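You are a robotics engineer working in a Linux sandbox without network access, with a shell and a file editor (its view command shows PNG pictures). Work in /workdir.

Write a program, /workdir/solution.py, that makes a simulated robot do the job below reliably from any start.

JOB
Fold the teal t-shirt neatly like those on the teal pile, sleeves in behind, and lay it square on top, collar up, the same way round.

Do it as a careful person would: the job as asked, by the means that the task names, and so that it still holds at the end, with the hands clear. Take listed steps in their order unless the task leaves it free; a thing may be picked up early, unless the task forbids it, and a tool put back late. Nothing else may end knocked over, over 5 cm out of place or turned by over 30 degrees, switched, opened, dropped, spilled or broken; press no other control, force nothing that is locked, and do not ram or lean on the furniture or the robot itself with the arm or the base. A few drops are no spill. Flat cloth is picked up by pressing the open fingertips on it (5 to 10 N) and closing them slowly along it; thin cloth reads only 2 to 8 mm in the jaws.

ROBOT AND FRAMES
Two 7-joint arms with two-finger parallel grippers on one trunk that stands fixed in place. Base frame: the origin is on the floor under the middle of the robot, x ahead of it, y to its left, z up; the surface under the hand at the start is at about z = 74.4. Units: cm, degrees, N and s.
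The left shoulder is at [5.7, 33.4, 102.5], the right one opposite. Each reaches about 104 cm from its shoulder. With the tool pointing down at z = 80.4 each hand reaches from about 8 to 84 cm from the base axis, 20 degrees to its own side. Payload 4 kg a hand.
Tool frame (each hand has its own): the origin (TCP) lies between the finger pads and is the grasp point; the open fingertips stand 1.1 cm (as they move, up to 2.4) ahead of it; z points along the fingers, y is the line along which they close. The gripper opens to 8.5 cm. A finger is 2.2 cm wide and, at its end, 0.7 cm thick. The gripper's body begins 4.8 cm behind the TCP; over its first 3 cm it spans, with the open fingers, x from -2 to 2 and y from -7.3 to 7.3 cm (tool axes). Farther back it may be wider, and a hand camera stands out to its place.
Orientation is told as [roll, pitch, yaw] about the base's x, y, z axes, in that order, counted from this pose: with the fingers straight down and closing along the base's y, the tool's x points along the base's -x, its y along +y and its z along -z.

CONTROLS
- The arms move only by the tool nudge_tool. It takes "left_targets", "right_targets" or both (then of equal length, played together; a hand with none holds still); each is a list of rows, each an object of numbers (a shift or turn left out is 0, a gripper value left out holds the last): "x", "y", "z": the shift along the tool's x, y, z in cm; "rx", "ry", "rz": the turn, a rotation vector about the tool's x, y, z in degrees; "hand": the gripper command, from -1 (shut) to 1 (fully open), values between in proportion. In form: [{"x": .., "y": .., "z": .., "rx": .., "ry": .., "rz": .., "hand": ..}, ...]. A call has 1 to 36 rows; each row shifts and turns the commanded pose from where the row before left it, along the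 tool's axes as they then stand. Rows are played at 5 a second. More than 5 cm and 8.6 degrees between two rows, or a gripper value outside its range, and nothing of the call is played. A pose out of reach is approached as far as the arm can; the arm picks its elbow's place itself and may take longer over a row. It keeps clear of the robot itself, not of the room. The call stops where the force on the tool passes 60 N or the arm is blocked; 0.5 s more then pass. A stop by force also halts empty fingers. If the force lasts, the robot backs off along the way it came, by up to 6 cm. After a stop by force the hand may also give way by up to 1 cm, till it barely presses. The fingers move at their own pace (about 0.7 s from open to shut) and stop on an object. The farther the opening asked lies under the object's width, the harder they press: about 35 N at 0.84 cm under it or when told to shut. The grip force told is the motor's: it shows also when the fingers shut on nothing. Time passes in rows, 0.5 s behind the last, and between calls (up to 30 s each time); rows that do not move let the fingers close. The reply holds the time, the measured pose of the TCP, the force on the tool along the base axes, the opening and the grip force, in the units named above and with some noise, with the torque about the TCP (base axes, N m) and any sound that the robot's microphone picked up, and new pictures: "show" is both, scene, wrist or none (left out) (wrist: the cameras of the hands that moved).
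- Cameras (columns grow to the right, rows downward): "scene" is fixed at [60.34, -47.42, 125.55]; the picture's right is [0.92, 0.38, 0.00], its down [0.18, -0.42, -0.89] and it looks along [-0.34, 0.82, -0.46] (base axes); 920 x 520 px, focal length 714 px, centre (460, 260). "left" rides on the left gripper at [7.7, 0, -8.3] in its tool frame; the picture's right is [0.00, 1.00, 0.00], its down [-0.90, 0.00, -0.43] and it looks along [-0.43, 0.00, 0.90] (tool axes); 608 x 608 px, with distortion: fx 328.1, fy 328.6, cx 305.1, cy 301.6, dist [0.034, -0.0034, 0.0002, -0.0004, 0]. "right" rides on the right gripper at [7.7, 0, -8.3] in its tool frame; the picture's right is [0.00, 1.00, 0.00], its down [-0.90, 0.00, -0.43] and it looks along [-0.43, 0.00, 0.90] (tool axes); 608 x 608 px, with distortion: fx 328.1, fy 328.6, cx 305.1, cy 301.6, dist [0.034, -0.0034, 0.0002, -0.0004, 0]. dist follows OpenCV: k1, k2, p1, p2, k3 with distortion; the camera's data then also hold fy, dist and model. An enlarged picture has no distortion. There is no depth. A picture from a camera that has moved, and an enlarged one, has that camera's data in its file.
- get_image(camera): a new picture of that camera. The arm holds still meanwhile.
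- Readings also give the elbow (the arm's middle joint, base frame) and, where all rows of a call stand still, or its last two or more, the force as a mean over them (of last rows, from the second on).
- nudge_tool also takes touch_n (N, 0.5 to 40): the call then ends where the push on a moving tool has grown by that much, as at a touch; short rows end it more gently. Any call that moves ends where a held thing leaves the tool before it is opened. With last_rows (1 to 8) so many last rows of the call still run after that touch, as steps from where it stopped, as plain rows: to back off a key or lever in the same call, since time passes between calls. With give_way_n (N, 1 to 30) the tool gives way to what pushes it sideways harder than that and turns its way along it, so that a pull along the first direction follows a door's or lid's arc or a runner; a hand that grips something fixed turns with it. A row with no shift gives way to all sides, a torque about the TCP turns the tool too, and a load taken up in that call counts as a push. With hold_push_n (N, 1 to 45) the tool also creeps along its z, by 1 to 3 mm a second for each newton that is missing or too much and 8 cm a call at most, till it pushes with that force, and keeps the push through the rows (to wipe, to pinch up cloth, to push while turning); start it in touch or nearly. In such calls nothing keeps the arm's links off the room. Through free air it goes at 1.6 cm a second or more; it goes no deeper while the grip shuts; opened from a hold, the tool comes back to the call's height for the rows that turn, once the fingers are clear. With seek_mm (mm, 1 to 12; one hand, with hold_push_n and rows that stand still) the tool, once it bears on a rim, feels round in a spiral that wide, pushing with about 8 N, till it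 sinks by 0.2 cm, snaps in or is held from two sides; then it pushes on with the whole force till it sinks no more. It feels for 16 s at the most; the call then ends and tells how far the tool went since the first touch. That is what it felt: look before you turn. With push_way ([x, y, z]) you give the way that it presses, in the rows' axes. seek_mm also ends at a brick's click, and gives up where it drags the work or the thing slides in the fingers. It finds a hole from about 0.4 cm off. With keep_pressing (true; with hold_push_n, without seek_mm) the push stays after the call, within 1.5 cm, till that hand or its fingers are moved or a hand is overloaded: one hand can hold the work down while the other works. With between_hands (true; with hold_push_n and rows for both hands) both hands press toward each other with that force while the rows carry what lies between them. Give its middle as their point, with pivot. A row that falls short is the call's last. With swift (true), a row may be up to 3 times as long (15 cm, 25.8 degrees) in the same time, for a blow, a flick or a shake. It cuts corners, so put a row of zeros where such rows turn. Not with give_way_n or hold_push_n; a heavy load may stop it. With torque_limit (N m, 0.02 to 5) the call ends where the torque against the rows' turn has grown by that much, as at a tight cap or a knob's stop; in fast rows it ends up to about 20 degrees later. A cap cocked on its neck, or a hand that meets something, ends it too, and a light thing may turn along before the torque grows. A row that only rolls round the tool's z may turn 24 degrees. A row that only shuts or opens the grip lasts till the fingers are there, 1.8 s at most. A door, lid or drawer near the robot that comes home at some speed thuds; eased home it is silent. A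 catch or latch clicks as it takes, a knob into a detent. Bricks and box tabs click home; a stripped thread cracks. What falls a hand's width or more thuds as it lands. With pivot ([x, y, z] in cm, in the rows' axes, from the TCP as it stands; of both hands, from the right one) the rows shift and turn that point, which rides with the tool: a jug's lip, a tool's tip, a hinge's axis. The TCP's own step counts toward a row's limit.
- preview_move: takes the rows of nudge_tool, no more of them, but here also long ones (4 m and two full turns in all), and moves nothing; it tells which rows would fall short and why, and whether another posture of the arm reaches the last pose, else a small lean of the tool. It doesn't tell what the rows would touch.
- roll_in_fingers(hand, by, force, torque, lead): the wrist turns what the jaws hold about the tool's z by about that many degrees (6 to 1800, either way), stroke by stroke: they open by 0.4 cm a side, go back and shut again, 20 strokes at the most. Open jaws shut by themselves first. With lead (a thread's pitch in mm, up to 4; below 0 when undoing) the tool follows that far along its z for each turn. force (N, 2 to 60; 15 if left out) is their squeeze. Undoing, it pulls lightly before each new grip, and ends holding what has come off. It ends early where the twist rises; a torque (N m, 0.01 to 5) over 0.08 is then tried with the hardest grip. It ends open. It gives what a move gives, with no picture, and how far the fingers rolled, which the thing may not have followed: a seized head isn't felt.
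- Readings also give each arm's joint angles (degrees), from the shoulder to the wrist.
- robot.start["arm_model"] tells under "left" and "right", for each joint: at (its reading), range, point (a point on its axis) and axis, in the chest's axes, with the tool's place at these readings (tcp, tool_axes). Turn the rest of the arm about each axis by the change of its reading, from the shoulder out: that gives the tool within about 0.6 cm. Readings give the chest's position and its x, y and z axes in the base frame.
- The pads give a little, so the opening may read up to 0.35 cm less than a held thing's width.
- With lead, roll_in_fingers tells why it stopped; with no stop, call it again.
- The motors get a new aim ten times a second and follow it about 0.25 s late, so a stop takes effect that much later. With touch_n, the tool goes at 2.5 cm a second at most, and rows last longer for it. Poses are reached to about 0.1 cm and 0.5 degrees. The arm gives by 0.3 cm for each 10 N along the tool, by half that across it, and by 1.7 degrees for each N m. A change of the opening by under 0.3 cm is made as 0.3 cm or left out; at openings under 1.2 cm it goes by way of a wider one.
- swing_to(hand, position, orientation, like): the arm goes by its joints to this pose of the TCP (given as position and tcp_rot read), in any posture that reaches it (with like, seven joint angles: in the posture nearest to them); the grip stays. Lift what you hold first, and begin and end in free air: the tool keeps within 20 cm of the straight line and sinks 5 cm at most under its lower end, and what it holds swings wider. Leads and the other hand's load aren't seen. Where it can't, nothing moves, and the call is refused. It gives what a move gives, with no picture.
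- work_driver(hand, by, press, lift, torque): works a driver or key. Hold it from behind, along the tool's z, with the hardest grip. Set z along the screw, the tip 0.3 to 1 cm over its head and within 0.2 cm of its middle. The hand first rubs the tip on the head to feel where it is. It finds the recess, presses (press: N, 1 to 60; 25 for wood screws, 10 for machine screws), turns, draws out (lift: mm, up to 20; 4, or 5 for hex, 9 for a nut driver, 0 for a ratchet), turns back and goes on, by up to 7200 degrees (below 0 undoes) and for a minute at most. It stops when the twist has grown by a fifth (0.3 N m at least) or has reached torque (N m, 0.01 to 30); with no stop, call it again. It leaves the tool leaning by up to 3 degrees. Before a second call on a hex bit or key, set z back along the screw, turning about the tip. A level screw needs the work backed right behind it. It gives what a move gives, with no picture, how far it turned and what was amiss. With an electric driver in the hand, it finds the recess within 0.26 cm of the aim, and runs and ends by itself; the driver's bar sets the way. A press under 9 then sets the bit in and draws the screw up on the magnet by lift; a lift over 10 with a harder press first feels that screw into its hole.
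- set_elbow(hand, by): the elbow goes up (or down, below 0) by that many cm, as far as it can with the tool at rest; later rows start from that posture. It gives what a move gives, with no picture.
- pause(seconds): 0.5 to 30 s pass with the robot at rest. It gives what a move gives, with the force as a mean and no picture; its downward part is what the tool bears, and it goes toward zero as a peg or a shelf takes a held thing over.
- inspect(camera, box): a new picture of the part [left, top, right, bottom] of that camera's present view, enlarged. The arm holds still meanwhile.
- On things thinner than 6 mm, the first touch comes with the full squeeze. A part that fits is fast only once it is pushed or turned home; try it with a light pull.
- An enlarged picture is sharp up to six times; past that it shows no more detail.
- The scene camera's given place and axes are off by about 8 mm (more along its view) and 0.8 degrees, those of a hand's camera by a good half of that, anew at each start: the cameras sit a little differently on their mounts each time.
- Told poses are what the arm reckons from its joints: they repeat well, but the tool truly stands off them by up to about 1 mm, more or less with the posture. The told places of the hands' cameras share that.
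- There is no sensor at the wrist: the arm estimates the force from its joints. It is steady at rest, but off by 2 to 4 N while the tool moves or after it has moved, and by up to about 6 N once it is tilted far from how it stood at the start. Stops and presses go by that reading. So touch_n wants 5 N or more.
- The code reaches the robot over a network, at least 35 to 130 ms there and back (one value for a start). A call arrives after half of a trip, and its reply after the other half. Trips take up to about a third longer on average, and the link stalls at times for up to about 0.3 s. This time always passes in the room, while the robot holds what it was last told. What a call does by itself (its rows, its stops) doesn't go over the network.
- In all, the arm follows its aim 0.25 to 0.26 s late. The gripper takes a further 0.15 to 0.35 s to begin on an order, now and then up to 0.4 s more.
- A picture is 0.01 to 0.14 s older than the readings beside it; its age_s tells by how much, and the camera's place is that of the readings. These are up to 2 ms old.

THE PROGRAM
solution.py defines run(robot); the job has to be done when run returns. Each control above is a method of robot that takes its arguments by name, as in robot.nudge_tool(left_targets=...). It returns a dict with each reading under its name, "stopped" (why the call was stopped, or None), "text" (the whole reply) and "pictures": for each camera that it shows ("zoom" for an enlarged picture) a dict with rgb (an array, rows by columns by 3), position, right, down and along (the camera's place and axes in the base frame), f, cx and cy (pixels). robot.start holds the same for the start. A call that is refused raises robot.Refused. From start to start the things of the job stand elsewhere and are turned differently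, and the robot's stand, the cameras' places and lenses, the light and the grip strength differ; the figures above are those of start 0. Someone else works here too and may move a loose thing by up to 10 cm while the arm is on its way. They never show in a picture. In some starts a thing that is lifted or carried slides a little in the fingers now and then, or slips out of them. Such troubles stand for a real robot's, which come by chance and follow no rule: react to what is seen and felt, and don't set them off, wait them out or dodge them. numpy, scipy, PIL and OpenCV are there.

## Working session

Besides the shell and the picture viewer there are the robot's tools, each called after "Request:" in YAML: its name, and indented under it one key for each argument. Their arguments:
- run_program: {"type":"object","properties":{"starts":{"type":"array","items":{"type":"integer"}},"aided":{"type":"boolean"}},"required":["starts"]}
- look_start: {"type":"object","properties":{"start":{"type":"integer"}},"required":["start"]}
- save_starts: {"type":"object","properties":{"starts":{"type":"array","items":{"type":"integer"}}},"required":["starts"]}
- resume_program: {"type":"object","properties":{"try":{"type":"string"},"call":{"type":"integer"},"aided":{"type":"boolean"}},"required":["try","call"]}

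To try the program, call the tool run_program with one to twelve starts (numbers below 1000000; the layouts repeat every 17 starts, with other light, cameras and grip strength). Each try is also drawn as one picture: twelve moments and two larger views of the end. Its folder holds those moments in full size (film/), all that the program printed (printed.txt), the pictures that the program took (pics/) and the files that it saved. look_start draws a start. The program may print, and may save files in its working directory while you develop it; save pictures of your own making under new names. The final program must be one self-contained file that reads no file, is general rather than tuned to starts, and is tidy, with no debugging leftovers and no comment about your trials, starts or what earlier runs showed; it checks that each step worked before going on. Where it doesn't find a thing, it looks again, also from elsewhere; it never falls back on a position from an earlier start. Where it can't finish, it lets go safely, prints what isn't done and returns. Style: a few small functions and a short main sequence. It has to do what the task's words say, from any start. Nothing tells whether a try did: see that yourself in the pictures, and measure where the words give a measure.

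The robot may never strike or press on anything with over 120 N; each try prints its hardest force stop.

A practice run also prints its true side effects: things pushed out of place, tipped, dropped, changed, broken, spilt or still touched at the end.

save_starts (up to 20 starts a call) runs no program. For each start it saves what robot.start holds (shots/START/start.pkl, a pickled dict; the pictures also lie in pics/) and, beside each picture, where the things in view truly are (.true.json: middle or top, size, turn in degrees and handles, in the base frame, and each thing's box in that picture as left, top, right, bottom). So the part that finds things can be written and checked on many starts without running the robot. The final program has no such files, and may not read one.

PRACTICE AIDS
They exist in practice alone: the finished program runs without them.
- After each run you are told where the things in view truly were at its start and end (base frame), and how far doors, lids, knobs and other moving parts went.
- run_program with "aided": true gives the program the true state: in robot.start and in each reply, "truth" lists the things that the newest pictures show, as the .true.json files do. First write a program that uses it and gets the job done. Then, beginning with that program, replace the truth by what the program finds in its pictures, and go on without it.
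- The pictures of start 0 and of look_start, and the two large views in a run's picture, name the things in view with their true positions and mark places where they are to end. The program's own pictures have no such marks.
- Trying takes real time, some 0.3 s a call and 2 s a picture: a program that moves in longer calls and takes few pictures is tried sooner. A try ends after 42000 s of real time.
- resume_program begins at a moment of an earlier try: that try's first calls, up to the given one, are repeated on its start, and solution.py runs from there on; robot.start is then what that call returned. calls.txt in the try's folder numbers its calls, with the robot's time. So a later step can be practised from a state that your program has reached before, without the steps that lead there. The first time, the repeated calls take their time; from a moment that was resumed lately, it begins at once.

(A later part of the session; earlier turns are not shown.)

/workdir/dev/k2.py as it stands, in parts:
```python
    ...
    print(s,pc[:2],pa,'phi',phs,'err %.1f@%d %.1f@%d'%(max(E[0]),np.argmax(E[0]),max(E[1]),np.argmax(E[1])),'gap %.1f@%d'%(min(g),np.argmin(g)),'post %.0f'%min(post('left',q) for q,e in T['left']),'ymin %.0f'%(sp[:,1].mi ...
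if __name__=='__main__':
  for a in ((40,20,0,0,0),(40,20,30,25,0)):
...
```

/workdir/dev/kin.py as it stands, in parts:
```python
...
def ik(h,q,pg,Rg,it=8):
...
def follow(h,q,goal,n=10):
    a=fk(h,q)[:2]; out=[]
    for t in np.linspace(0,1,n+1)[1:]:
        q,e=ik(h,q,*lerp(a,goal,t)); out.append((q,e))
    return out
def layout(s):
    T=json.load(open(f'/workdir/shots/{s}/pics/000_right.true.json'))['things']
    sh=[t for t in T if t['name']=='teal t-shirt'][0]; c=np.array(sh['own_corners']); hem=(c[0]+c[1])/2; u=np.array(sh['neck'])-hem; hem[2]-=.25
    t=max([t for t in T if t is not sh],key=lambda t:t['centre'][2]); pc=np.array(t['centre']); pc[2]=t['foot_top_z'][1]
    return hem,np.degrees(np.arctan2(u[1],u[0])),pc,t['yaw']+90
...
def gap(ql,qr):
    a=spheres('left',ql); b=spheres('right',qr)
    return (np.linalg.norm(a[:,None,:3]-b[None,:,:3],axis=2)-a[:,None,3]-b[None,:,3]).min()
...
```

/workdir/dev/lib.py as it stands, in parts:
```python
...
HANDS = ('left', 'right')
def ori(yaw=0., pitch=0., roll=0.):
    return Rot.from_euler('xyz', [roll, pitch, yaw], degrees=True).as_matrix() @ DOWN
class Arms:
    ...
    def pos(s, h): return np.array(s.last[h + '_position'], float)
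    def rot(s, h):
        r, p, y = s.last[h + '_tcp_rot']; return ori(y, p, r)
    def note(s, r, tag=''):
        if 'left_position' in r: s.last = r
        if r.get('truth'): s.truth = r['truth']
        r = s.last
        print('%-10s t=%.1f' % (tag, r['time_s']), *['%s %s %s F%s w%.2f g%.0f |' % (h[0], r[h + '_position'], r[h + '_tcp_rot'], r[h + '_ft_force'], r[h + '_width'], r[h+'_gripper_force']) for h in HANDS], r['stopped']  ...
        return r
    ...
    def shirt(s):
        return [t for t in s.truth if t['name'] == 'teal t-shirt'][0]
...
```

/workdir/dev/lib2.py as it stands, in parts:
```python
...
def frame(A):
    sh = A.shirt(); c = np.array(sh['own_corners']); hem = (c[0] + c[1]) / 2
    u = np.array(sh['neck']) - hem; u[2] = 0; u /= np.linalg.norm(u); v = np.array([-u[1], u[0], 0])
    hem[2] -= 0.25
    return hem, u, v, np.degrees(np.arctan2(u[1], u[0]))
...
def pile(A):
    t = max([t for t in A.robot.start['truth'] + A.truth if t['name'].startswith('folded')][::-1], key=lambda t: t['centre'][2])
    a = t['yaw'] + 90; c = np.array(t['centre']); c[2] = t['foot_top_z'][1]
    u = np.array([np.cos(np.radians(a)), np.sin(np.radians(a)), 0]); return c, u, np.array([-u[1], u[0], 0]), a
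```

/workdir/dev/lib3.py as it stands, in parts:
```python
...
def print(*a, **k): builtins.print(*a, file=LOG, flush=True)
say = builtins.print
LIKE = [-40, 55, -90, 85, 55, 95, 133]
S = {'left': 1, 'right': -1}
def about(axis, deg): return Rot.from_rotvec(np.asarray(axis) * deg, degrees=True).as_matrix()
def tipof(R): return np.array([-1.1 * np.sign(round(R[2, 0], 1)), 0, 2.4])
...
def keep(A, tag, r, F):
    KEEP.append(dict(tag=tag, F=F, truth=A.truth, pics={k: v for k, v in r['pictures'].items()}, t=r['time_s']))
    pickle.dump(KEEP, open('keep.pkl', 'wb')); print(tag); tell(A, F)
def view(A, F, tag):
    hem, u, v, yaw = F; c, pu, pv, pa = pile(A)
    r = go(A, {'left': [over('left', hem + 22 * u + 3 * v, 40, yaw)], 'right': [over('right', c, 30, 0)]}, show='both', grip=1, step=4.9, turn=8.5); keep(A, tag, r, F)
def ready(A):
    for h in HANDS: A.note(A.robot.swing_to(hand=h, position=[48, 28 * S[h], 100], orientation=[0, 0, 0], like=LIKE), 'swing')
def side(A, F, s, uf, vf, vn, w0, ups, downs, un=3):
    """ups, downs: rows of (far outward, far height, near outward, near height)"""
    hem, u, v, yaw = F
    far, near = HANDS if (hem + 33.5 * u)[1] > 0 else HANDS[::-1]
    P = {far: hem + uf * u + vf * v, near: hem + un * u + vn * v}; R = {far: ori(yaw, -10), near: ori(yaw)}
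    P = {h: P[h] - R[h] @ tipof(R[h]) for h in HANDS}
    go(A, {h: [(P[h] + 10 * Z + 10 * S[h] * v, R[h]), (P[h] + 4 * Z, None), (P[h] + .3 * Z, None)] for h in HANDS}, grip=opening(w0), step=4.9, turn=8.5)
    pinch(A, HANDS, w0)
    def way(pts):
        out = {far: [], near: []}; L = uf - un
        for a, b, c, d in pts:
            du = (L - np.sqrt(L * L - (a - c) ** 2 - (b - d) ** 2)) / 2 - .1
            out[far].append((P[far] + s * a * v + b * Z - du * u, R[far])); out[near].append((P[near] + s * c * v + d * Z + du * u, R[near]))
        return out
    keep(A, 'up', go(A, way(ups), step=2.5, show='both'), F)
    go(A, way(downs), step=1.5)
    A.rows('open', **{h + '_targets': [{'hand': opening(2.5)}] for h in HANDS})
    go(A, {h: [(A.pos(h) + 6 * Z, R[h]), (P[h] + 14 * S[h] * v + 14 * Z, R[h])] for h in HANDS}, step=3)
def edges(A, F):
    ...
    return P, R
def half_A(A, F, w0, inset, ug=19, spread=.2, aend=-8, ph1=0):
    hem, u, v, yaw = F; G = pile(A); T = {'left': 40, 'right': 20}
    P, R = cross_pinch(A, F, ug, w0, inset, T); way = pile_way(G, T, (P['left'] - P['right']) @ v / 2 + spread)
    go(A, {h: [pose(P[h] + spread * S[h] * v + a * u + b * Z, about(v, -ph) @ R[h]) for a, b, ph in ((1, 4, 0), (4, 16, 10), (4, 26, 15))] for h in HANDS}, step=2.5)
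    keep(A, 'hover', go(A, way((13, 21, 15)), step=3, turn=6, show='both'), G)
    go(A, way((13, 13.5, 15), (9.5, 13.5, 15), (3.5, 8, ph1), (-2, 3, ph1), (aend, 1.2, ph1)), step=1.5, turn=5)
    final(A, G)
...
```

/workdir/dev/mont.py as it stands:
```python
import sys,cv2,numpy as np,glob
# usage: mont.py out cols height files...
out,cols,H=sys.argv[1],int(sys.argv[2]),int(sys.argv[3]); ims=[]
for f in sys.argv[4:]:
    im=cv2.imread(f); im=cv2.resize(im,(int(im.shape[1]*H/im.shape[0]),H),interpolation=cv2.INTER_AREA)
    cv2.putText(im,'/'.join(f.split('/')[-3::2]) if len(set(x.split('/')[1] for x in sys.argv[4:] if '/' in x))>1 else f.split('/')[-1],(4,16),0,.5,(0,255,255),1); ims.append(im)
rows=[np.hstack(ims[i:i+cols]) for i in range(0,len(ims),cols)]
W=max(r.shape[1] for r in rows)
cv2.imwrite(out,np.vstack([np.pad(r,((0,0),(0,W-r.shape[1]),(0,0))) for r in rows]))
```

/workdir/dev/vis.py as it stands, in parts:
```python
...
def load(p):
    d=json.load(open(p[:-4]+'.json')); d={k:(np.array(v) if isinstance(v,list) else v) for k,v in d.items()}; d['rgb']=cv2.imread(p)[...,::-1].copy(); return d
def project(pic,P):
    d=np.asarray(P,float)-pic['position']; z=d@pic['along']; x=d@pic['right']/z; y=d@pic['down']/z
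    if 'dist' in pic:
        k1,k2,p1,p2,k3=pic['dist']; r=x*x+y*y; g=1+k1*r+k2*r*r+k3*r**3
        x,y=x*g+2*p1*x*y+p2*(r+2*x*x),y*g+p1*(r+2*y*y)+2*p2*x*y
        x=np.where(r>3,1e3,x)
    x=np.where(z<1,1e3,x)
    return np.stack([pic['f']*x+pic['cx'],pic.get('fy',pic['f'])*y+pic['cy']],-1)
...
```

```bash
cd /workdir && ls runs/008_start17 && cat > dev/an.py <<'EOF'
import sys,pickle,cv2,numpy as np,glob
sys.path.insert(0,'/workdir/dev')
from vis import *
def o(pic,z,c,yaw,hu,hv,res=.1,box=None):
    U,V=np.meshgrid(np.arange(hu,-hu,-res),np.arange(hv,-hv,-res),indexing='ij'); t=np.radians(yaw)
    P=np.stack([c[0]+U*np.cos(t)-V*np.sin(t),c[1]+U*np.sin(t)+V*np.cos(t),U*0+z],-1)
    pic={k:(np.array(v) if isinstance(v,list) else v) for k,v in pic.items()}
    im=cv2.remap(pic['rgb'],project(pic,P).astype(np.float32),None,cv2.INTER_CUBIC)
    if box: cv2.rectangle(im,(int((hv-box[1])/res),int((hu-box[0])/res)),(int((hv+box[1])/res),int((hu+box[0])/res)),(255,0,0),1)
    return im
def teal(im):
    r,g,b=[im[...,i].astype(float) for i in range(3)]; return (g-r)/(g+r+10)>.12
def widths(k):
    hem,u,v,yaw=k['F']; m=teal(o(k['pics']['left'],hem[2]+1,hem+20*u,yaw,22,16)); n=([t for t in k['truth'] if t['name']=='teal t-shirt'][0]['neck']-hem)@v; out=[]
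    for a in (2,10,19,28,35):
        i=np.nonzero(m[int((42-a)*10)])[0]; out.append('%.1f/%.1f'%(16-i[0]*.1-n,16-i[-1]*.1-n) if len(i) else '-')
    return ' '.join(out)
def own(k):
    hem,u,v,yaw=k['F']; sh=[t for t in k['truth'] if t['name']=='teal t-shirt'][0]; M=np.array([u,v,[0,0,1]]); n=M@(sh['neck']-hem)
    return 'own %s neck %s top %.1f'%((((np.array(sh['own_corners'])-hem)@M.T)-[0,n[1],0]).round(1).tolist(),n.round(1),sh['top_z']-hem[2])
if __name__=='__main__':
    tiles=[]
    for d in sys.argv[3:]:
        try: K={k['tag']:k for k in pickle.load(open(d+'/keep.pkl','rb'))}
        except Exception: continue
        cfg=open(d+'/printed.txt').readline().strip(); print(d[5:],cfg); t=[]
        if 'two' in K:
            k=K['two']; hem,u,v,yaw=k['F']; print('  two',widths(k),own(k)); t.append(o(k['pics']['left'],hem[2]+1,hem+20*u,yaw,22.5,13,.15))
        if 'end' in K:
            k=K['end']; c,u,v,yaw=k['F']; m=teal(o(k['pics']['right'],c[2]+1,c,yaw,15,14)); i,j=np.nonzero(m)
            ws=[np.ptp(np.nonzero(m[int((15-a)*10)])[0])*.1 for a in (-8,-4,0,4)]
            print('  end a %.1f..%.1f v %.1f..%.1f'%(15-i.max()*.1,15-i.min()*.1,14-j.max()*.1,14-j.min()*.1),'w',np.round(ws,1),own(k).split('neck')[1])
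            t.append(o(k['pics']['right'],c[2]+1,c,yaw,15,14,.1,(9.95,9))); t.append(cv2.resize(k['pics']['left']['rgb'][0:330,110:500],(355,300)))
        im=np.hstack([x[:300] for x in t]).copy(); cv2.putText(im,d[9:]+' '+cfg,(2,12),0,.45,(255,255,0)); tiles.append(im)
    n=int(sys.argv[2]); W=max(t.shape[1] for t in tiles); tiles=[np.pad(t,((0,0),(0,W-t.shape[1]),(0,0))) for t in tiles]; tiles+=[tiles[0]*0]*(-len(tiles)%n)
    cv2.imwrite(sys.argv[1],np.vstack([np.hstack(tiles[i:i+n]) for i in range(0,len(tiles),n)])[...,::-1])
EOF
python dev/an.py /tmp/a.png 2 runs/008_start{17,18,19,22,23,24,25,20,28,21,32}
```

```text
calls.txt
film
film.png
keep.pkl
log.txt
pics
printed.txt
solution.py
008_start17 cfg N A 5.5
  two 7.8/-7.6 7.6/-7.7 7.0/-7.5 7.0/-7.5 6.9/-7.1 own [[0.4, 1.6, 0.2], [0.8, -3.5, 0.2], [31.7, 1.7, 0.6], [30.7, -7.3, 0.2]] neck [38.6  0.8  1.7] top 3.0
  end a -10.9..10.4 v -9.8..10.6 w [15.8 16.7 18.2 19.9]  [9.  0.5 0.2] top 3.3
008_start18 cfg N A 7.5
  two 6.6/-9.3 6.4/-9.2 6.3/-9.0 6.1/-9.0 6.3/-8.9 own [[3.0, 6.8, 0.2], [0.2, -3.3, 0.2], [31.1, 2.7, 0.6], [29.4, -4.6, 0.2]] neck [38.1  0.6  0.6] top 2.6
  end a -13.9..10.1 v -11.1..11.3 w [15.4 17.3 19.  20.7]  [ 8.8 -0.6  0.2] top 3.7
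008_start19 cfg N2 A 7.5
  two 8.0/-7.4 7.7/-7.4 7.2/-7.7 7.0/-7.8 7.1/-7.6 own [[0.5, 2.0, 0.2], [1.0, -1.9, 0.2], [31.6, 5.1, 1.1], [30.7, -7.8, 0.2]] neck [38.6  0.9  0.2] top 2.3
  end a -14.8..10.7 v -9.5..13.1 w [14.8 15.3 16.8 18.2]  [9.6 0.4 0.1] top 3.4
008_start22 cfg N2 A 5.5
  two 7.5/-7.9 7.5/-7.9 7.6/-8.0 7.6/-8.0 8.1/-8.1 own [[0.3, 2.3, 0.2], [0.6, -2.1, 0.2], [31.6, 4.4, 0.8], [31.0, -5.8, 0.2]] neck [38.2  1.   0.2] top 2.5
  end a -10.4..10.7 v -8.2..11.4 w [16.4 16.9 18.3 18.9]  [ 8.8 -0.2  0.4] top 3.6
008_start23 cfg C A 5.5
  two 6.4/-9.1 6.2/-9.2 6.0/-9.1 6.2/-8.7 6.6/-8.4 own [[0.1, 1.5, 0.2], [0.5, -4.7, 0.2], [28.1, 1.9, 0.2], [30.1, -5.8, 0.5]] neck [38.   0.5  0.2] top 2.4
  end a -10.4..9.9 v -10.2..9.8 w [16.7 17.  18.6 19.8]  [8.2 0.  0.1] top 3.7
008_start24 cfg C A 7.5
  two 5.8/-9.5 5.3/-9.7 5.1/-9.3 5.3/-9.1 5.2/-7.8 own [[-0.2, 0.5, 0.2], [0.6, -4.1, 0.2], [31.2, 2.2, 0.5], [29.7, -7.9, 0.1]] neck [37.7  1.2  0.2] top 2.9
  end a -10.8..9.6 v -10.2..9.0 w [15.8 16.7 18.5 18.9]  [8.3 1.4 0.5] top 4.4
008_start25 cfg C2 A 7.5
  two 8.0/-9.0 7.7/-8.8 7.2/-8.8 6.8/-8.6 6.8/-8.7 own [[-0.1, 2.9, 0.2], [0.4, -6.1, 0.2], [29.3, 0.5, 0.1], [29.6, -5.9, 0.6]] neck [37.8 -0.   0.2] top 2.6
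  end a -9.8..9.7 v -10.4..10.3 w [16.1 16.9 18.6 20.4]  [8.5 0.4 0.5] top 3.9
008_start20 cfg N B 4
  two 9.5/-6.6 9.1/-6.2 8.6/-6.2 8.4/-6.3 8.1/-5.9 own [[3.2, 9.2, 0.2], [1.0, -3.0, 0.2], [30.9, 3.0, 0.5], [31.2, -4.2, 0.1]] neck [37.3 -1.   0.2] top 3.1
  end a -14.8..9.8 v -11.4..11.6 w [14.4 21.4 22.6 22.3]  [6.4 0.2 1. ] top 4.9
008_start28 cfg C B 4
  two 8.6/-7.4 8.4/-7.3 7.9/-7.2 7.7/-6.6 7.4/-6.2 own [[1.0, 3.4, 0.2], [0.4, -3.5, 0.2], [28.5, 1.7, 1.0], [26.8, -0.9, 1.2]] neck [38.  -0.7  0.2] top 3.1
  end a -14.9..10.9 v -13.9..13.6 w [14.1 20.5 18.7 19.5]  [ 8.1 -2.   2.2] top 5.9
008_start21 cfg C2 B 4
  two 8.2/-8.0 7.8/-8.4 7.4/-8.7 7.1/-8.8 6.7/-8.8 own [[1.0, 3.4, 0.2], [0.6, -2.9, 0.3], [27.7, -0.1, 0.1], [30.1, -5.7, 0.5]] neck [38.6 -0.8  0.2] top 2.3
  end a -8.9..10.2 v -11.0..10.8 w [13.7 20.8 20.5 19.6]  [ 7.1 -1.   1. ] top 5.7
008_start32 cfg N2 B 4
  two 7.5/-8.3 7.0/-8.3 6.6/-8.1 6.8/-8.2 7.0/-7.9 own [[1.0, 2.7, 0.6], [0.5, -3.0, 0.2], [31.1, 2.2, 0.5], [31.0, -7.3, 0.2]] neck [38.2  1.4  0.2] top 2.6
  end a -14.9..12.3 v -13.8..10.7 w [11.8 16.3 18.4 20.5]  [ 6.7 -0.7  1. ] top 5.0
```

View /tmp/a.png

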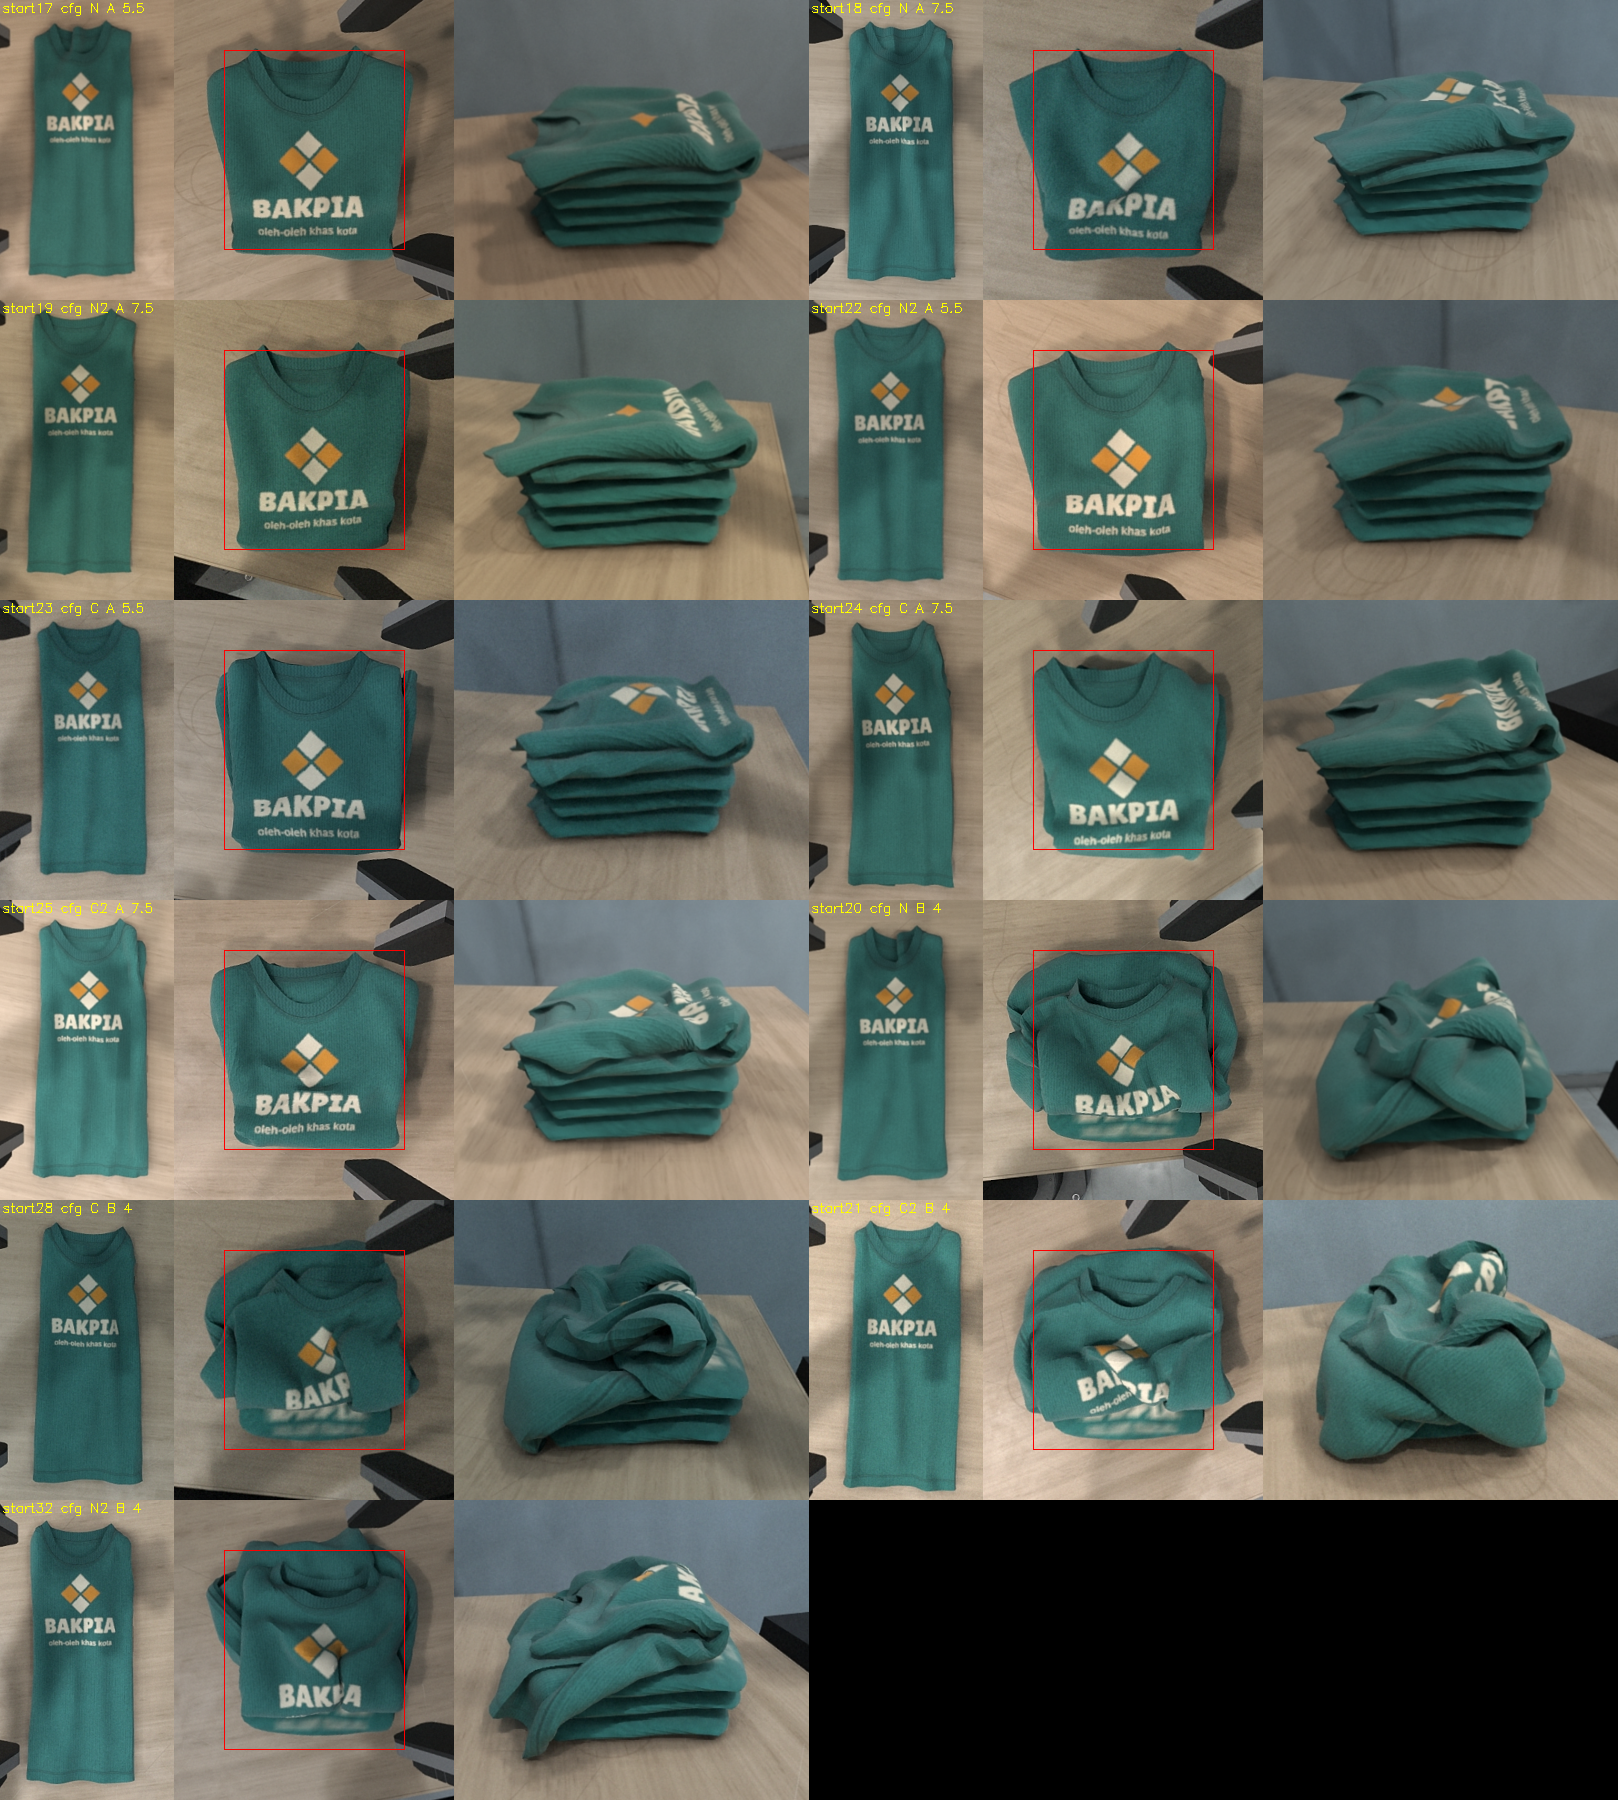

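```bash
cd /workdir && python - <<'EOF'
import sys; sys.path.insert(0,'dev')
from an import *
T=[]
for s in (17,18,19,22,23,24,25,20,28,21,32):
    K={k['tag']:k for k in pickle.load(open(f'runs/008_start{s}/keep.pkl','rb'))}
    k=K['one']; print(s,own(k)); hem,u,v,yaw=k['F']; T.append(o(k['pics']['left'],hem[2]+.5,hem+20*u-4*v,yaw,23,19,.12))
T.append(T[0]*0)
cv2.imwrite('/tmp/a.png',np.vstack([np.hstack(T[:6]),np.hstack(T[6:])])[...,::-1])
EOF
grep -h pinch runs/008_start18/log.txt | cut -c1-200; ls runs/008_start18/pics | grep png | tr '\n' ' '
```

```text
17 own [[0.4, 1.4, 0.2], [0.7, -14.9, 0.3], [31.4, -22.8, 0.3], [30.8, -6.3, 0.2]] neck [38.7  2.6  0.2] top 2.0
18 own [[2.9, 6.2, 0.2], [0.1, -14.7, 0.2], [30.7, -23.0, 0.2], [29.7, -5.0, 0.2]] neck [38.3  2.9  0.2] top 2.2
19 own [[0.5, 1.1, 0.2], [0.9, -15.5, 0.2], [31.7, -23.1, 0.3], [30.8, -6.9, 0.2]] neck [38.8  3.2  0.2] top 2.0
22 own [[0.1, 0.9, 0.2], [0.6, -15.8, 0.2], [31.4, -23.3, 0.2], [30.7, -6.8, 0.2]] neck [38.5  3.5  0.2] top 2.1
23 own [[0.1, 2.3, 0.2], [-0.1, -14.2, 0.2], [30.5, -22.4, 0.4], [30.0, -6.6, 0.2]] neck [38.2  2.7  0.2] top 2.2
24 own [[0.1, 0.4, 0.2], [0.5, -14.9, 0.2], [31.2, -22.5, 0.2], [29.3, -5.6, 0.1]] neck [38.1  3.4  0.2] top 2.2
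25 own [[-0.0, 2.2, 0.2], [0.0, -13.8, 1.3], [30.2, -22.3, 0.6], [29.4, -6.4, 0.2]] neck [37.9  2.7  0.2] top 1.9
20 own [[3.0, 6.1, 0.2], [0.6, -14.8, 0.3], [31.2, -22.9, 0.3], [31.3, -4.8, 0.5]] neck [38.5  2.9  0.2] top 2.1
28 own [[0.7, 1.2, 0.2], [0.1, -14.3, 0.2], [30.6, -22.7, 0.2], [28.0, -4.5, 0.2]] neck [38.2  3.2  0.2] top 2.2
21 own [[0.3, 1.1, 0.2], [-0.0, -14.2, 0.2], [30.4, -22.6, 0.3], [29.9, -7.2, 0.1]] neck [38.2  3.   0.2] top 2.0
32 own [[1.0, 3.1, 0.6], [0.5, -15.1, 0.3], [31.2, -23.1, 0.3], [30.8, -5.9, 0.2]] neck [38.4  3.3  0.2] top 2.4
pinch      t=15.2 l [64.13, 10.98, 77.7] [0.1, -10.2, -0.3] F[-0.5, 0.4, 7.3] w0.39 g34 | r [33.23, 11.48, 77.52] [0.1, -0.4, 0.5] F[1.2, 0.8, 6.4] w0.35 g34 | 
pinch      t=37.0 l [64.37, -1.83, 77.73] [0.1, -10.7, 0.4] F[-1.6, 0.8, 6.7] w0.43 g35 | r [33.6, -2.27, 77.53] [0.0, -0.4, -0.1] F[1.0, -0.3, 6.7] w0.35 g35 | 
pinch      t=58.2 l [49.2, 10.46, 77.81] [-0.1, 40.0, 89.7] F[-0.1, 0.3, 6.4] w0.70 g22 | r [49.41, -2.4, 77.86] [0.4, 19.9, -89.6] F[-0.2, 0.9, 7.0] w0.70 g22 | 
pinched
000_left.png 000_right.png 000_scene.png 003_left.png 003_right.png 003_scene.png 007_left.png 007_right.png 007_scene.png 012_left.png 012_right.png 012_scene.png 016_left.png 016_right.png 016_scene.png 021_left.png 021_right.png 021_scene.png 023_left.png 023_right.png 023_scene.png 025_left.png 025_right.png 025_scene.png 030_left.png 030_right.png 030_scene.png 
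```

View /tmp/a.png

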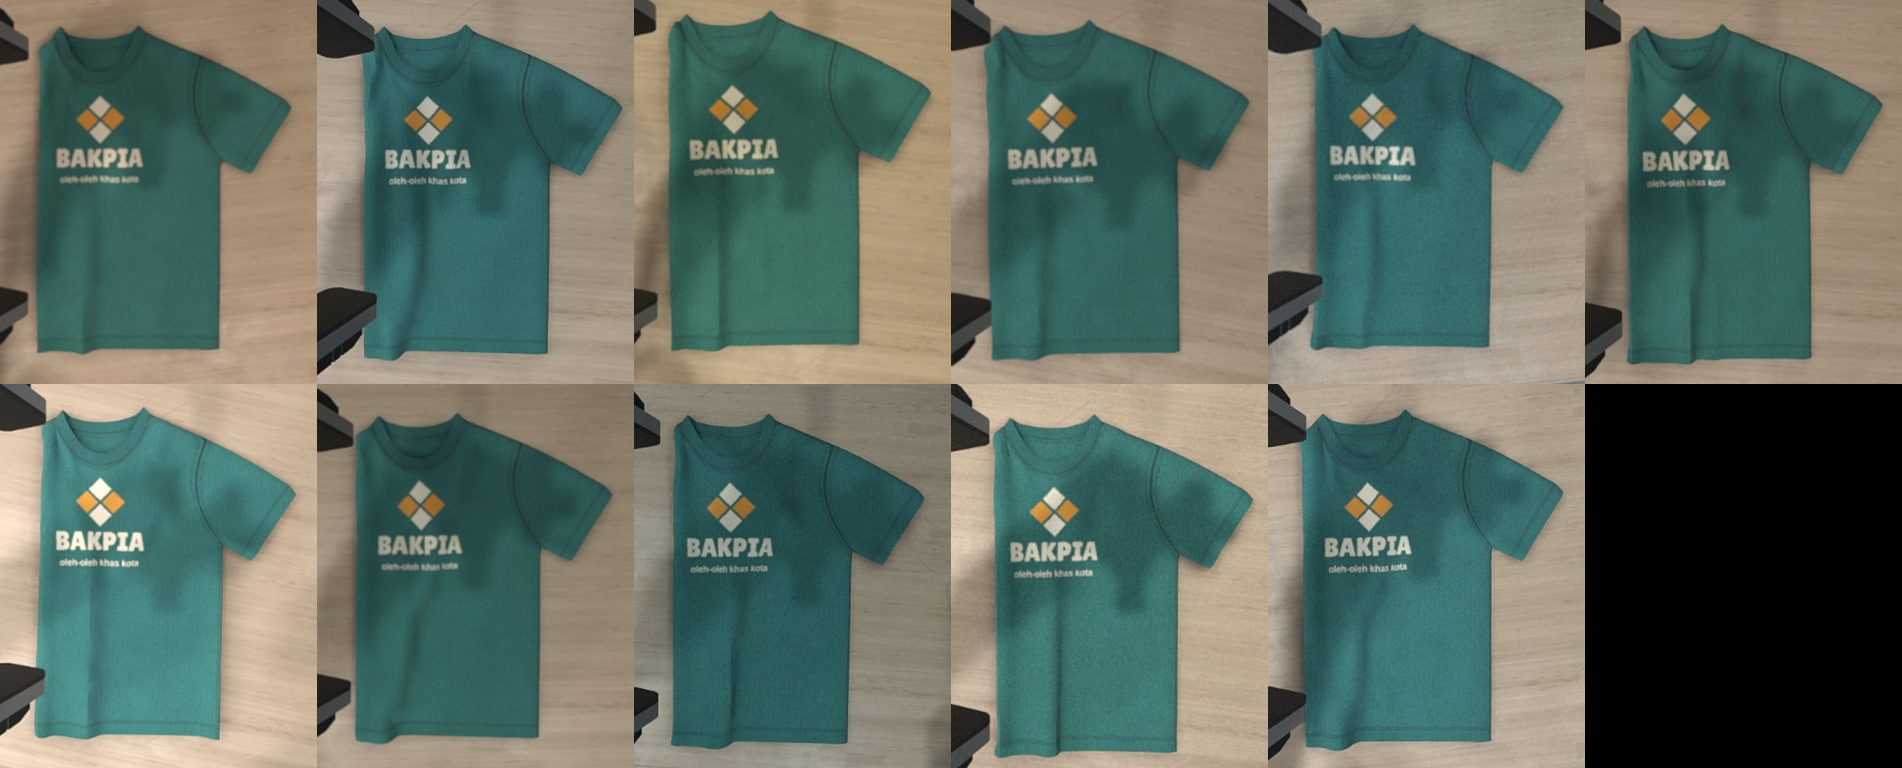

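```bash
cd /workdir/dev && cat k2.py | head -60; python - <<'EOF'
from kin import *
TIP=np.array([-1.1,0,2.4]); S={'left':1,'right':-1}
for T in ((40,20),(45,25),(45,30),(50,20),(55,15),(40,35)):
  out=[]
  for sep in (13,11,9,7.5):
    q={}
    for h,t in zip(HANDS,T):
        R=ori(90*S[h],t); q0=ik(h,[-40,55,-90,85,55,95,133],np.array([48,28*S[h],100.]),ori(),30)[0]
        q[h]=follow(h,q0,(np.array([50,5+S[h]*sep/2,74.5])-R@TIP,R),12)[-1][0]
    out.append(round(gap(q['left'],q['right']),1))
  print(T,out)
EOF
```

```text
from k1 import *
import sys
LIKE=[-40,55,-90,85,55,95,133]
SH={'left':np.array([6,33,102.5]),'right':np.array([6,-33,102.5])}
def test(s,tl,tr,ph0,ph1,same):
    hem,yaw,pc,pa=layout(s); u,v=axes(yaw); pu,pv=axes(pa); T={}; phs=[]
    W=[(14,22,ph0),(14,17,ph0),(2,9,(ph0+ph1)/2),(-10,2.5,ph1)]
    for a,b,ph in W:
        p=pc+7.5*pv+a*pu+b*Z
        while ph<85 and np.linalg.norm(p-31*(about(pv,-ph)@ori(pa+90,tl))[:,2]-SH['left'])>70: ph+=5
        phs.append(ph)
    for h,sg,t in (('left',1,tl),('right',-1,tr)):
        P=hem+19.5*u+7.5*sg*v; R=ori(yaw+90*sg,t); Q=pc+7.5*sg*pv
        T[h]=[nearest(h,LIKE,(P+10*sg*v+12*Z,ori(yaw)))]
        G=[(P+10*sg*v+12*Z,R),(P+2.5*Z,R),(P+8*u+29*Z,about(v,-ph0)@R)]+[(Q+a*pu+b*Z,about(pv,-(p if same or h=='left' else ph))@ori(pa+90*sg,t)) for (a,b,ph),p in zip(W,phs)]
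        for g in G: T[h]+=follow(h,T[h][-1][0],g,4)
    g=[gap(a[0],b[0]) for a,b in zip(T['left'],T['right'])]
    E=[[e for q,e in T[h]] for h in HANDS]
    Q=np.array([[q for q,e in T[h]] for h in HANDS])
    lim=[(h,j+1) for k,h in enumerate('LR') for j in range(7) if (Q[k,:,j]>LIM[j,1]-3).any() or (Q[k,:,j]<LIM[j,0]+3).any()]
    sp=np.vstack([spheres(h,q)[:24] for h in HANDS for q,e in T[h]])
    print(s,pc[:2],pa,'phi',phs,'err %.1f@%d %.1f@%d'%(max(E[0]),np.argmax(E[0]),max(E[1]),np.argmax(E[1])),'gap %.1f@%d'%(min(g),np.argmin(g)),'post %.0f'%min(post('left',q) for q,e in T['left']),'ymin %.0f'%(sp[:,1].min()-pc[1]),'zmin %.0f'%sp[:,2].min(),lim)
if __name__=='__main__':
  for a in ((40,20,0,0,0),(40,20,30,25,0)):
    print(a)
    for s in range(17): test(s,*a)
(40, 20) [np.float64(2.6), np.float64(0.6), np.float64(-1.4), np.float64(-2.9)]
(45, 25) [np.float64(4.9), np.float64(2.9), np.float64(0.9), np.float64(-0.6)]
(45, 30) [np.float64(6.1), np.float64(4.1), np.float64(2.1), np.float64(0.6)]
(50, 20) [np.float64(4.9), np.float64(2.9), np.float64(1.0), np.float64(-0.5)]
(55, 15) [np.float64(5.0), np.float64(3.0), np.float64(1.0), np.float64(-0.5)]
(40, 35) [np.float64(6.1), np.float64(4.1), np.float64(2.1), np.float64(0.6)]
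```

```bash
cd /workdir && python dev/mont.py /tmp/m.png 2 520 runs/008_start19/pics/023_scene.png runs/008_start22/pics/023_scene.png runs/008_start17/pics/025_scene.png runs/008_start26/pics/000_scene.png; python - <<'EOF'
import pickle
for s in range(17):
    d=pickle.load(open(f'/workdir/shots/{s}/start.pkl','rb')); print(s,*[(str([round(x) for x in d[h+'_position']]),[round(x) for x in d[h+'_joint angles']]) for h in ('left','right')])
EOF
```

```text
0 ('[53, 33, 100]', [-40, 55, -93, 83, 56, 97, 134]) ('[45, -8, 107]', [20, 23, -20, 74, 8, 84, 141])
1 ('[52, 17, 101]', [-6, 31, -42, 80, 21, 77, 144]) ('[48, -25, 106]', [-30, 32, -71, 81, 30, 87, 141])
2 ('[47, 27, 102]', [-16, 20, -34, 91, 12, 73, 160]) ('[52, -15, 102]', [-1, 32, -38, 76, 19, 79, 143])
3 ('[48, 25, 108]', [-11, 19, -31, 81, 10, 83, 161]) ('[51, -20, 98]', [-15, 33, -51, 86, 26, 73, 140])
4 ('[52, 14, 99]', [2, 33, -35, 78, 19, 74, 143]) ('[49, -40, 101]', [34, 28, 66, 92, -26, 77, -145])
5 ('[50, 21, 100]', [-13, 29, -45, 86, 21, 73, 146]) ('[42, -20, 108]', [-24, 18, -60, 89, 16, 82, 143])
6 ('[48, 25, 105]', [-33, 39, -82, 83, 39, 90, 133]) ('[48, -25, 102]', [-33, 36, -74, 89, 35, 82, 136])
7 ('[48, 25, 102]', [-18, 24, -43, 88, 17, 75, 153]) ('[51, -20, 101]', [-11, 29, -44, 82, 21, 76, 145])
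8 ('[44, 12, 109]', [7, 20, -31, 78, 10, 85, 142]) ('[43, -17, 106]', [-7, 18, -43, 88, 12, 79, 144])
9 ('[50, 38, 104]', [31, 25, 57, 86, -21, 80, -153]) ('[54, -9, 97]', [12, 37, -28, 72, 17, 75, 140])
10 ('[52, 15, 100]', [0, 32, -36, 78, 19, 76, 144]) ('[49, -39, 99]', [34, 30, 64, 95, -28, 73, -144])
11 ('[51, 20, 104]', [-17, 33, -58, 79, 27, 83, 140]) ('[48, -26, 101]', [-36, 38, -79, 90, 38, 83, 134])
12 ('[48, 25, 106]', [-23, 23, -50, 83, 18, 82, 153]) ('[45, -8, 103]', [15, 24, -26, 81, 11, 78, 138])
13 ('[42, 34, 107]', [119, -40, 77, 96, 39, 94, 137]) ('[53, -11, 100]', [7, 35, -32, 72, 18, 78, 141])
14 ('[53, 12, 100]', [5, 35, -36, 72, 20, 79, 140]) ('[53, -33, 98]', [-37, 42, -68, 85, 39, 79, 147])
15 ('[51, 37, 102]', [31, 27, 55, 87, -22, 78, -154]) ('[45, -9, 103]', [13, 24, -27, 82, 11, 77, 139])
16 ('[38, 3, 106]', [32, 19, -16, 83, 5, 79, 131]) ('[48, -40, 102]', [34, 27, 66, 92, -25, 78, -145])[ WARN:0@0.007] global loadsave.cpp:275 findDecoder imread_('runs/008_start19/pics/023_scene.png'): can't open/read file: check file path/integrity
Traceback (most recent call last):
  File "/workdir/dev/mont.py", line 5, in <module>
    im=cv2.imread(f); im=cv2.resize(im,(int(im.shape[1]*H/im.shape[0]),H),interpolation=cv2.INTER_AREA)
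                                            ^^^^^^^^
AttributeError: 'NoneType' object has no attribute 'shape'
```

View /tmp/m.png

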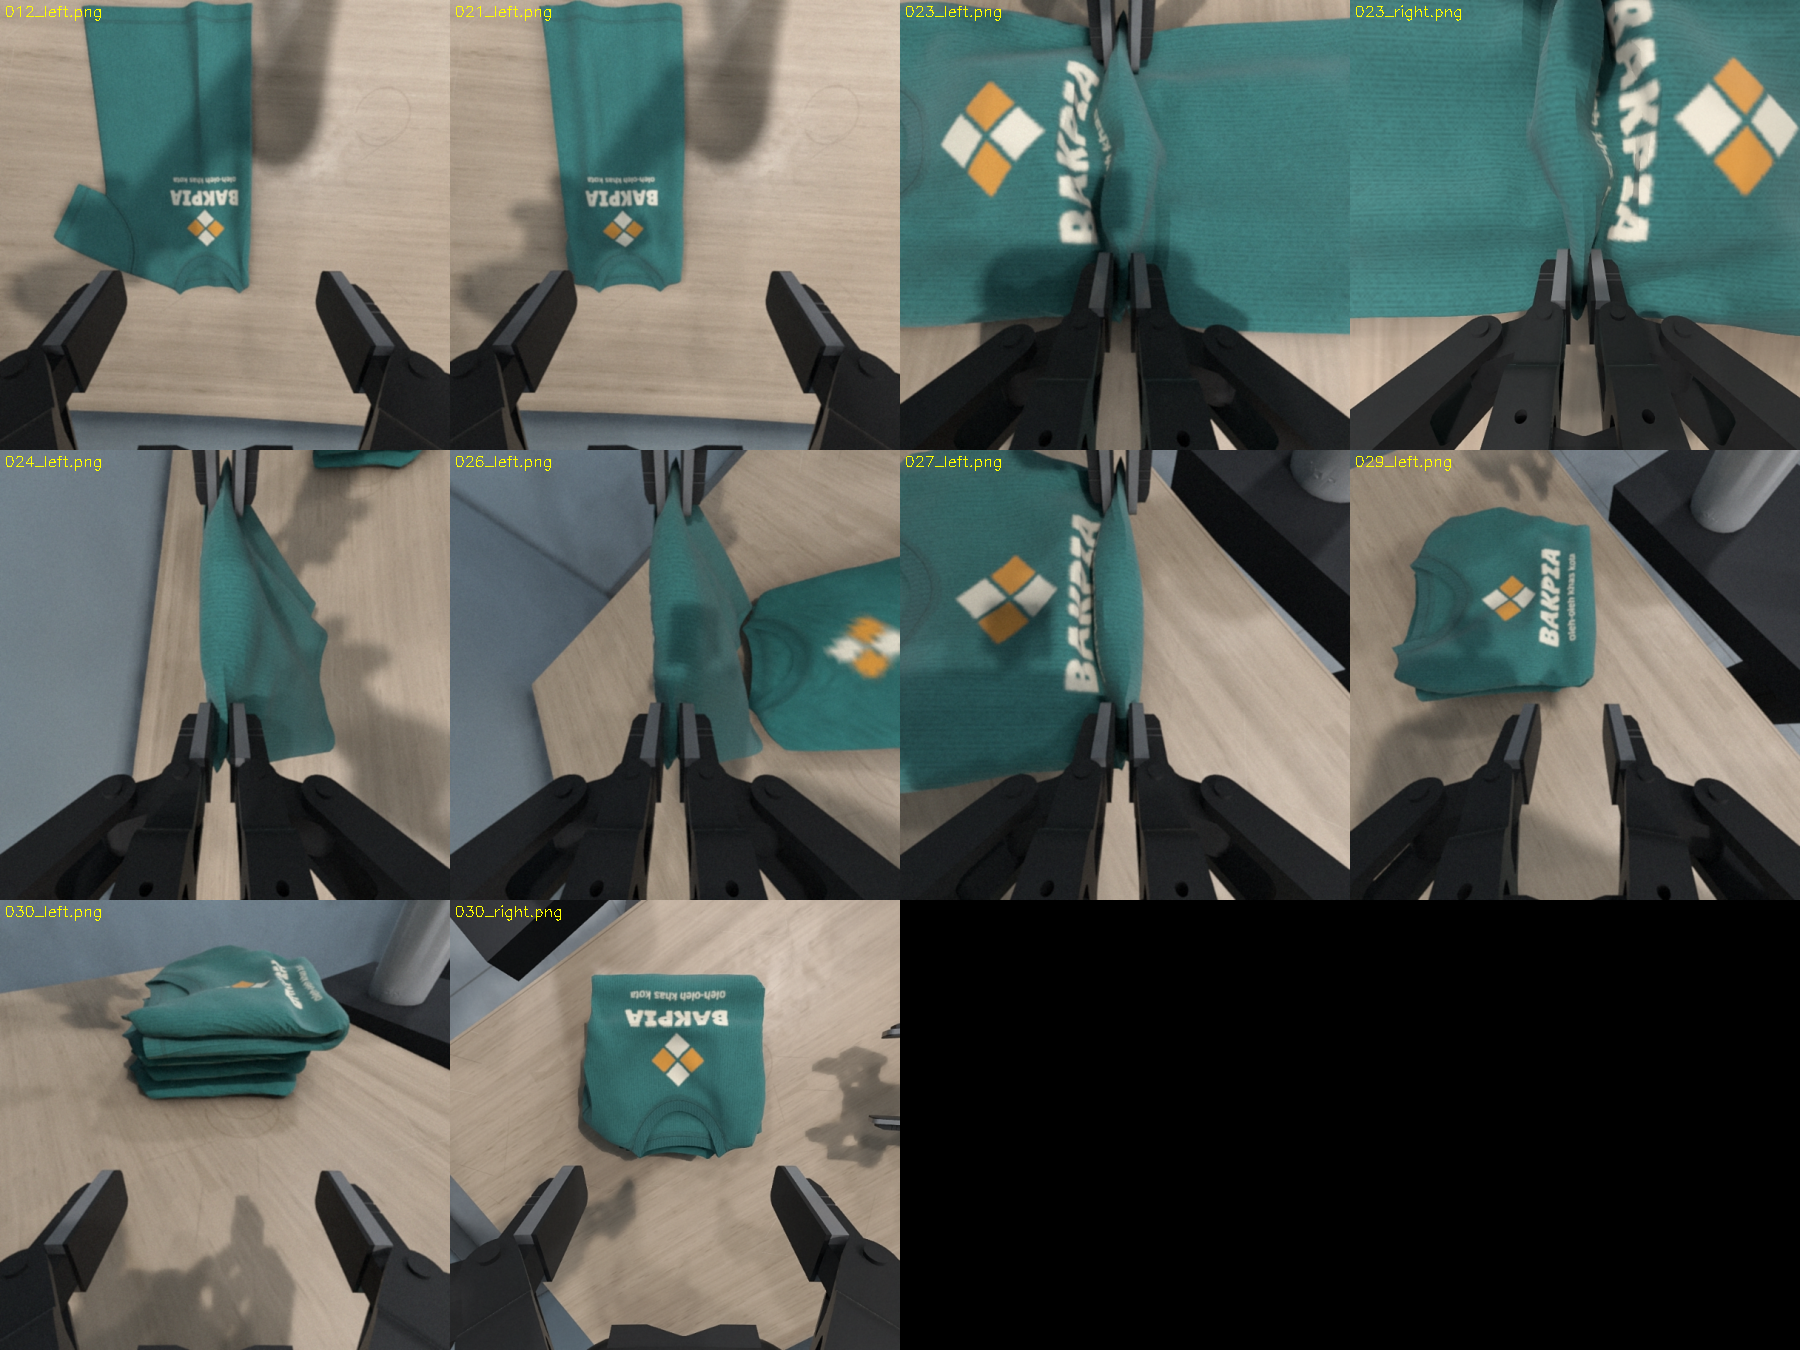

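```bash
cd /workdir && python - <<'EOF'
s=open('dev/lib3.py').read()
s=s.replace('''    for h in HANDS: A.note(A.robot.swing_to(hand=h, position=[48, 28 * S[h], 100], orientation=[0, 0, 0], like=LIKE), 'swing')
''','''    todo = sorted(HANDS, key=lambda h: np.abs(np.array(A.last[h + '_joint angles']) - LIKE).max())
    for x, y, z in ((48, 28, 100), (45, 35, 108), (40, 30, 105), (52, 38, 104)):
        for h in list(todo):
            try: A.note(A.robot.swing_to(hand=h, position=[x, y * S[h], z], orientation=[0, 0, 0], like=LIKE), 'swing'); todo.remove(h)
            except A.robot.Refused as e: say('refused', h, x, e)
''')
s=s.replace("ups, downs, un=3):","ups, downs, un=3, roll=0):")
s=s.replace('''            out[far].append((P[far] + s * a * v + b * Z - du * u, R[far])); out[near].append((P[near] + s * c * v + d * Z + du * u, R[near]))
''','''            for h, p in ((far, P[far] + s * a * v + b * Z - du * u), (near, P[near] + s * c * v + d * Z + du * u)):
                Q = about(u, -s * roll * (pts is downs or (a, b, c, d) == ups[-1])) @ R[h]
                out[h].append((p + (R[h] - Q) @ tipof(R[h]), Q))
''')
s=s.replace("[(A.pos(h) + 6 * Z, R[h]), (P[h] + 14 * S[h] * v + 14 * Z, R[h])]","[(A.pos(h) - 6 * A.rot(h)[:, 2], None), (P[h] + 14 * S[h] * v + 14 * Z, R[h])]")
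s=s.replace('''aend=-8, ph1=0):
    hem, u, v, yaw = F; G = pile(A); T = {'left': 40, 'right': 20}''','''aend=-8, ph1=0, T=(40, 20)):
    hem, u, v, yaw = F; G = pile(A); T = dict(zip(HANDS, T))''')
open('dev/lib3.py','w').write(s)
EOF
cat > dev/e7.py <<'EOF'
LAY = {0: (1, 16.3), 1: (.2, 3.4), 2: (7.9, 11.2), 3: (-1.3, 6.1), 4: (2.9, -10.6), 5: (9.2, .5), 6: (-9.2, 8.2), 7: (-.8, 8.6), 8: (20, -4.4), 9: (1.4, 12), 10: (13.8, -14.4), 11: (.2, -3.8), 12: (-3.6, 15.7), 13: (17.4, 10.7), 14: (-3.9, -7.8), 15: (-8.7, 15), 16: (16.7, -12.2)}
def run(robot):
    A = Arms(robot); F = frame(A); hem, u, v, yaw = F
    lay = min(LAY, key=lambda k: abs(LAY[k][0] - yaw) + abs(LAY[k][1] - hem[1]))
    cfg = {0: ('zip', 2.6, 4), 1: ('zip', 3.4, 4), 3: ('zip', 4.2, 4), 9: ('zip', 3.4, 5.5),
           10: ('roll', 2.6, 5.5), 12: ('roll', 3.4, 4), 13: ('roll', 4.2, 5.5), 14: ('roll', 2.6, 4),
           15: ('taut', 2.6, 5.5), 16: ('taut', 3.4, 5.5), 11: ('taut', 4.2, 4), 4: ('taut', 4.2, 5.5)}
    sv, inset, w0 = cfg[lay]
    say('cfg', sv, inset, w0)
    ready(A); view(A, F, 'flat')
    neck = lambda: (A.shirt()['neck'] - hem) @ v
    up1 = [(-3, 4, -3, 4), (-14, 16, -11, 13)]
    up2 = [(-1, 5, -1, 5), (-3, 11, -3, 9), (-7, 15, -6, 11), (-14, 15, -10, 11.5)]
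    down = {'zip': [(-3, 5, -3.5, 6.5), (1.2, 1.8, .5, 3), (3, .6, 3, .6)], 'taut': [(-3.5, 6, -3.5, 6), (1.5, 1.8, 1.5, 1.8), (3, .6, 3, .6)], 'roll': [(-4, 6, -4, 6), (1, 1.8, 1, 1.8), (2.5, 1, 2.5, 1)]}[sv]
    roll = 20 * (sv == 'roll')
    side(A, F, 1, 33, 8, 8, 3.5, up1, down, roll=roll); view(A, F, 'one'); n = neck()
    side(A, F, -1, 33, n - 8.7, n - 8.7, 3.5, up2, down, roll=roll)
    view(A, F, 'two')
    half_A(A, F, w0, inset, aend=-10.3 + w0 / 2, T=(45, 27) if inset < 3 else (45, 31) if inset < 4 else (47, 34))
EOF
cat dev/lib.py dev/lib2.py dev/lib3.py dev/e7.py > solution.py; python -m py_compile solution.py
```

```text
(no output)
```

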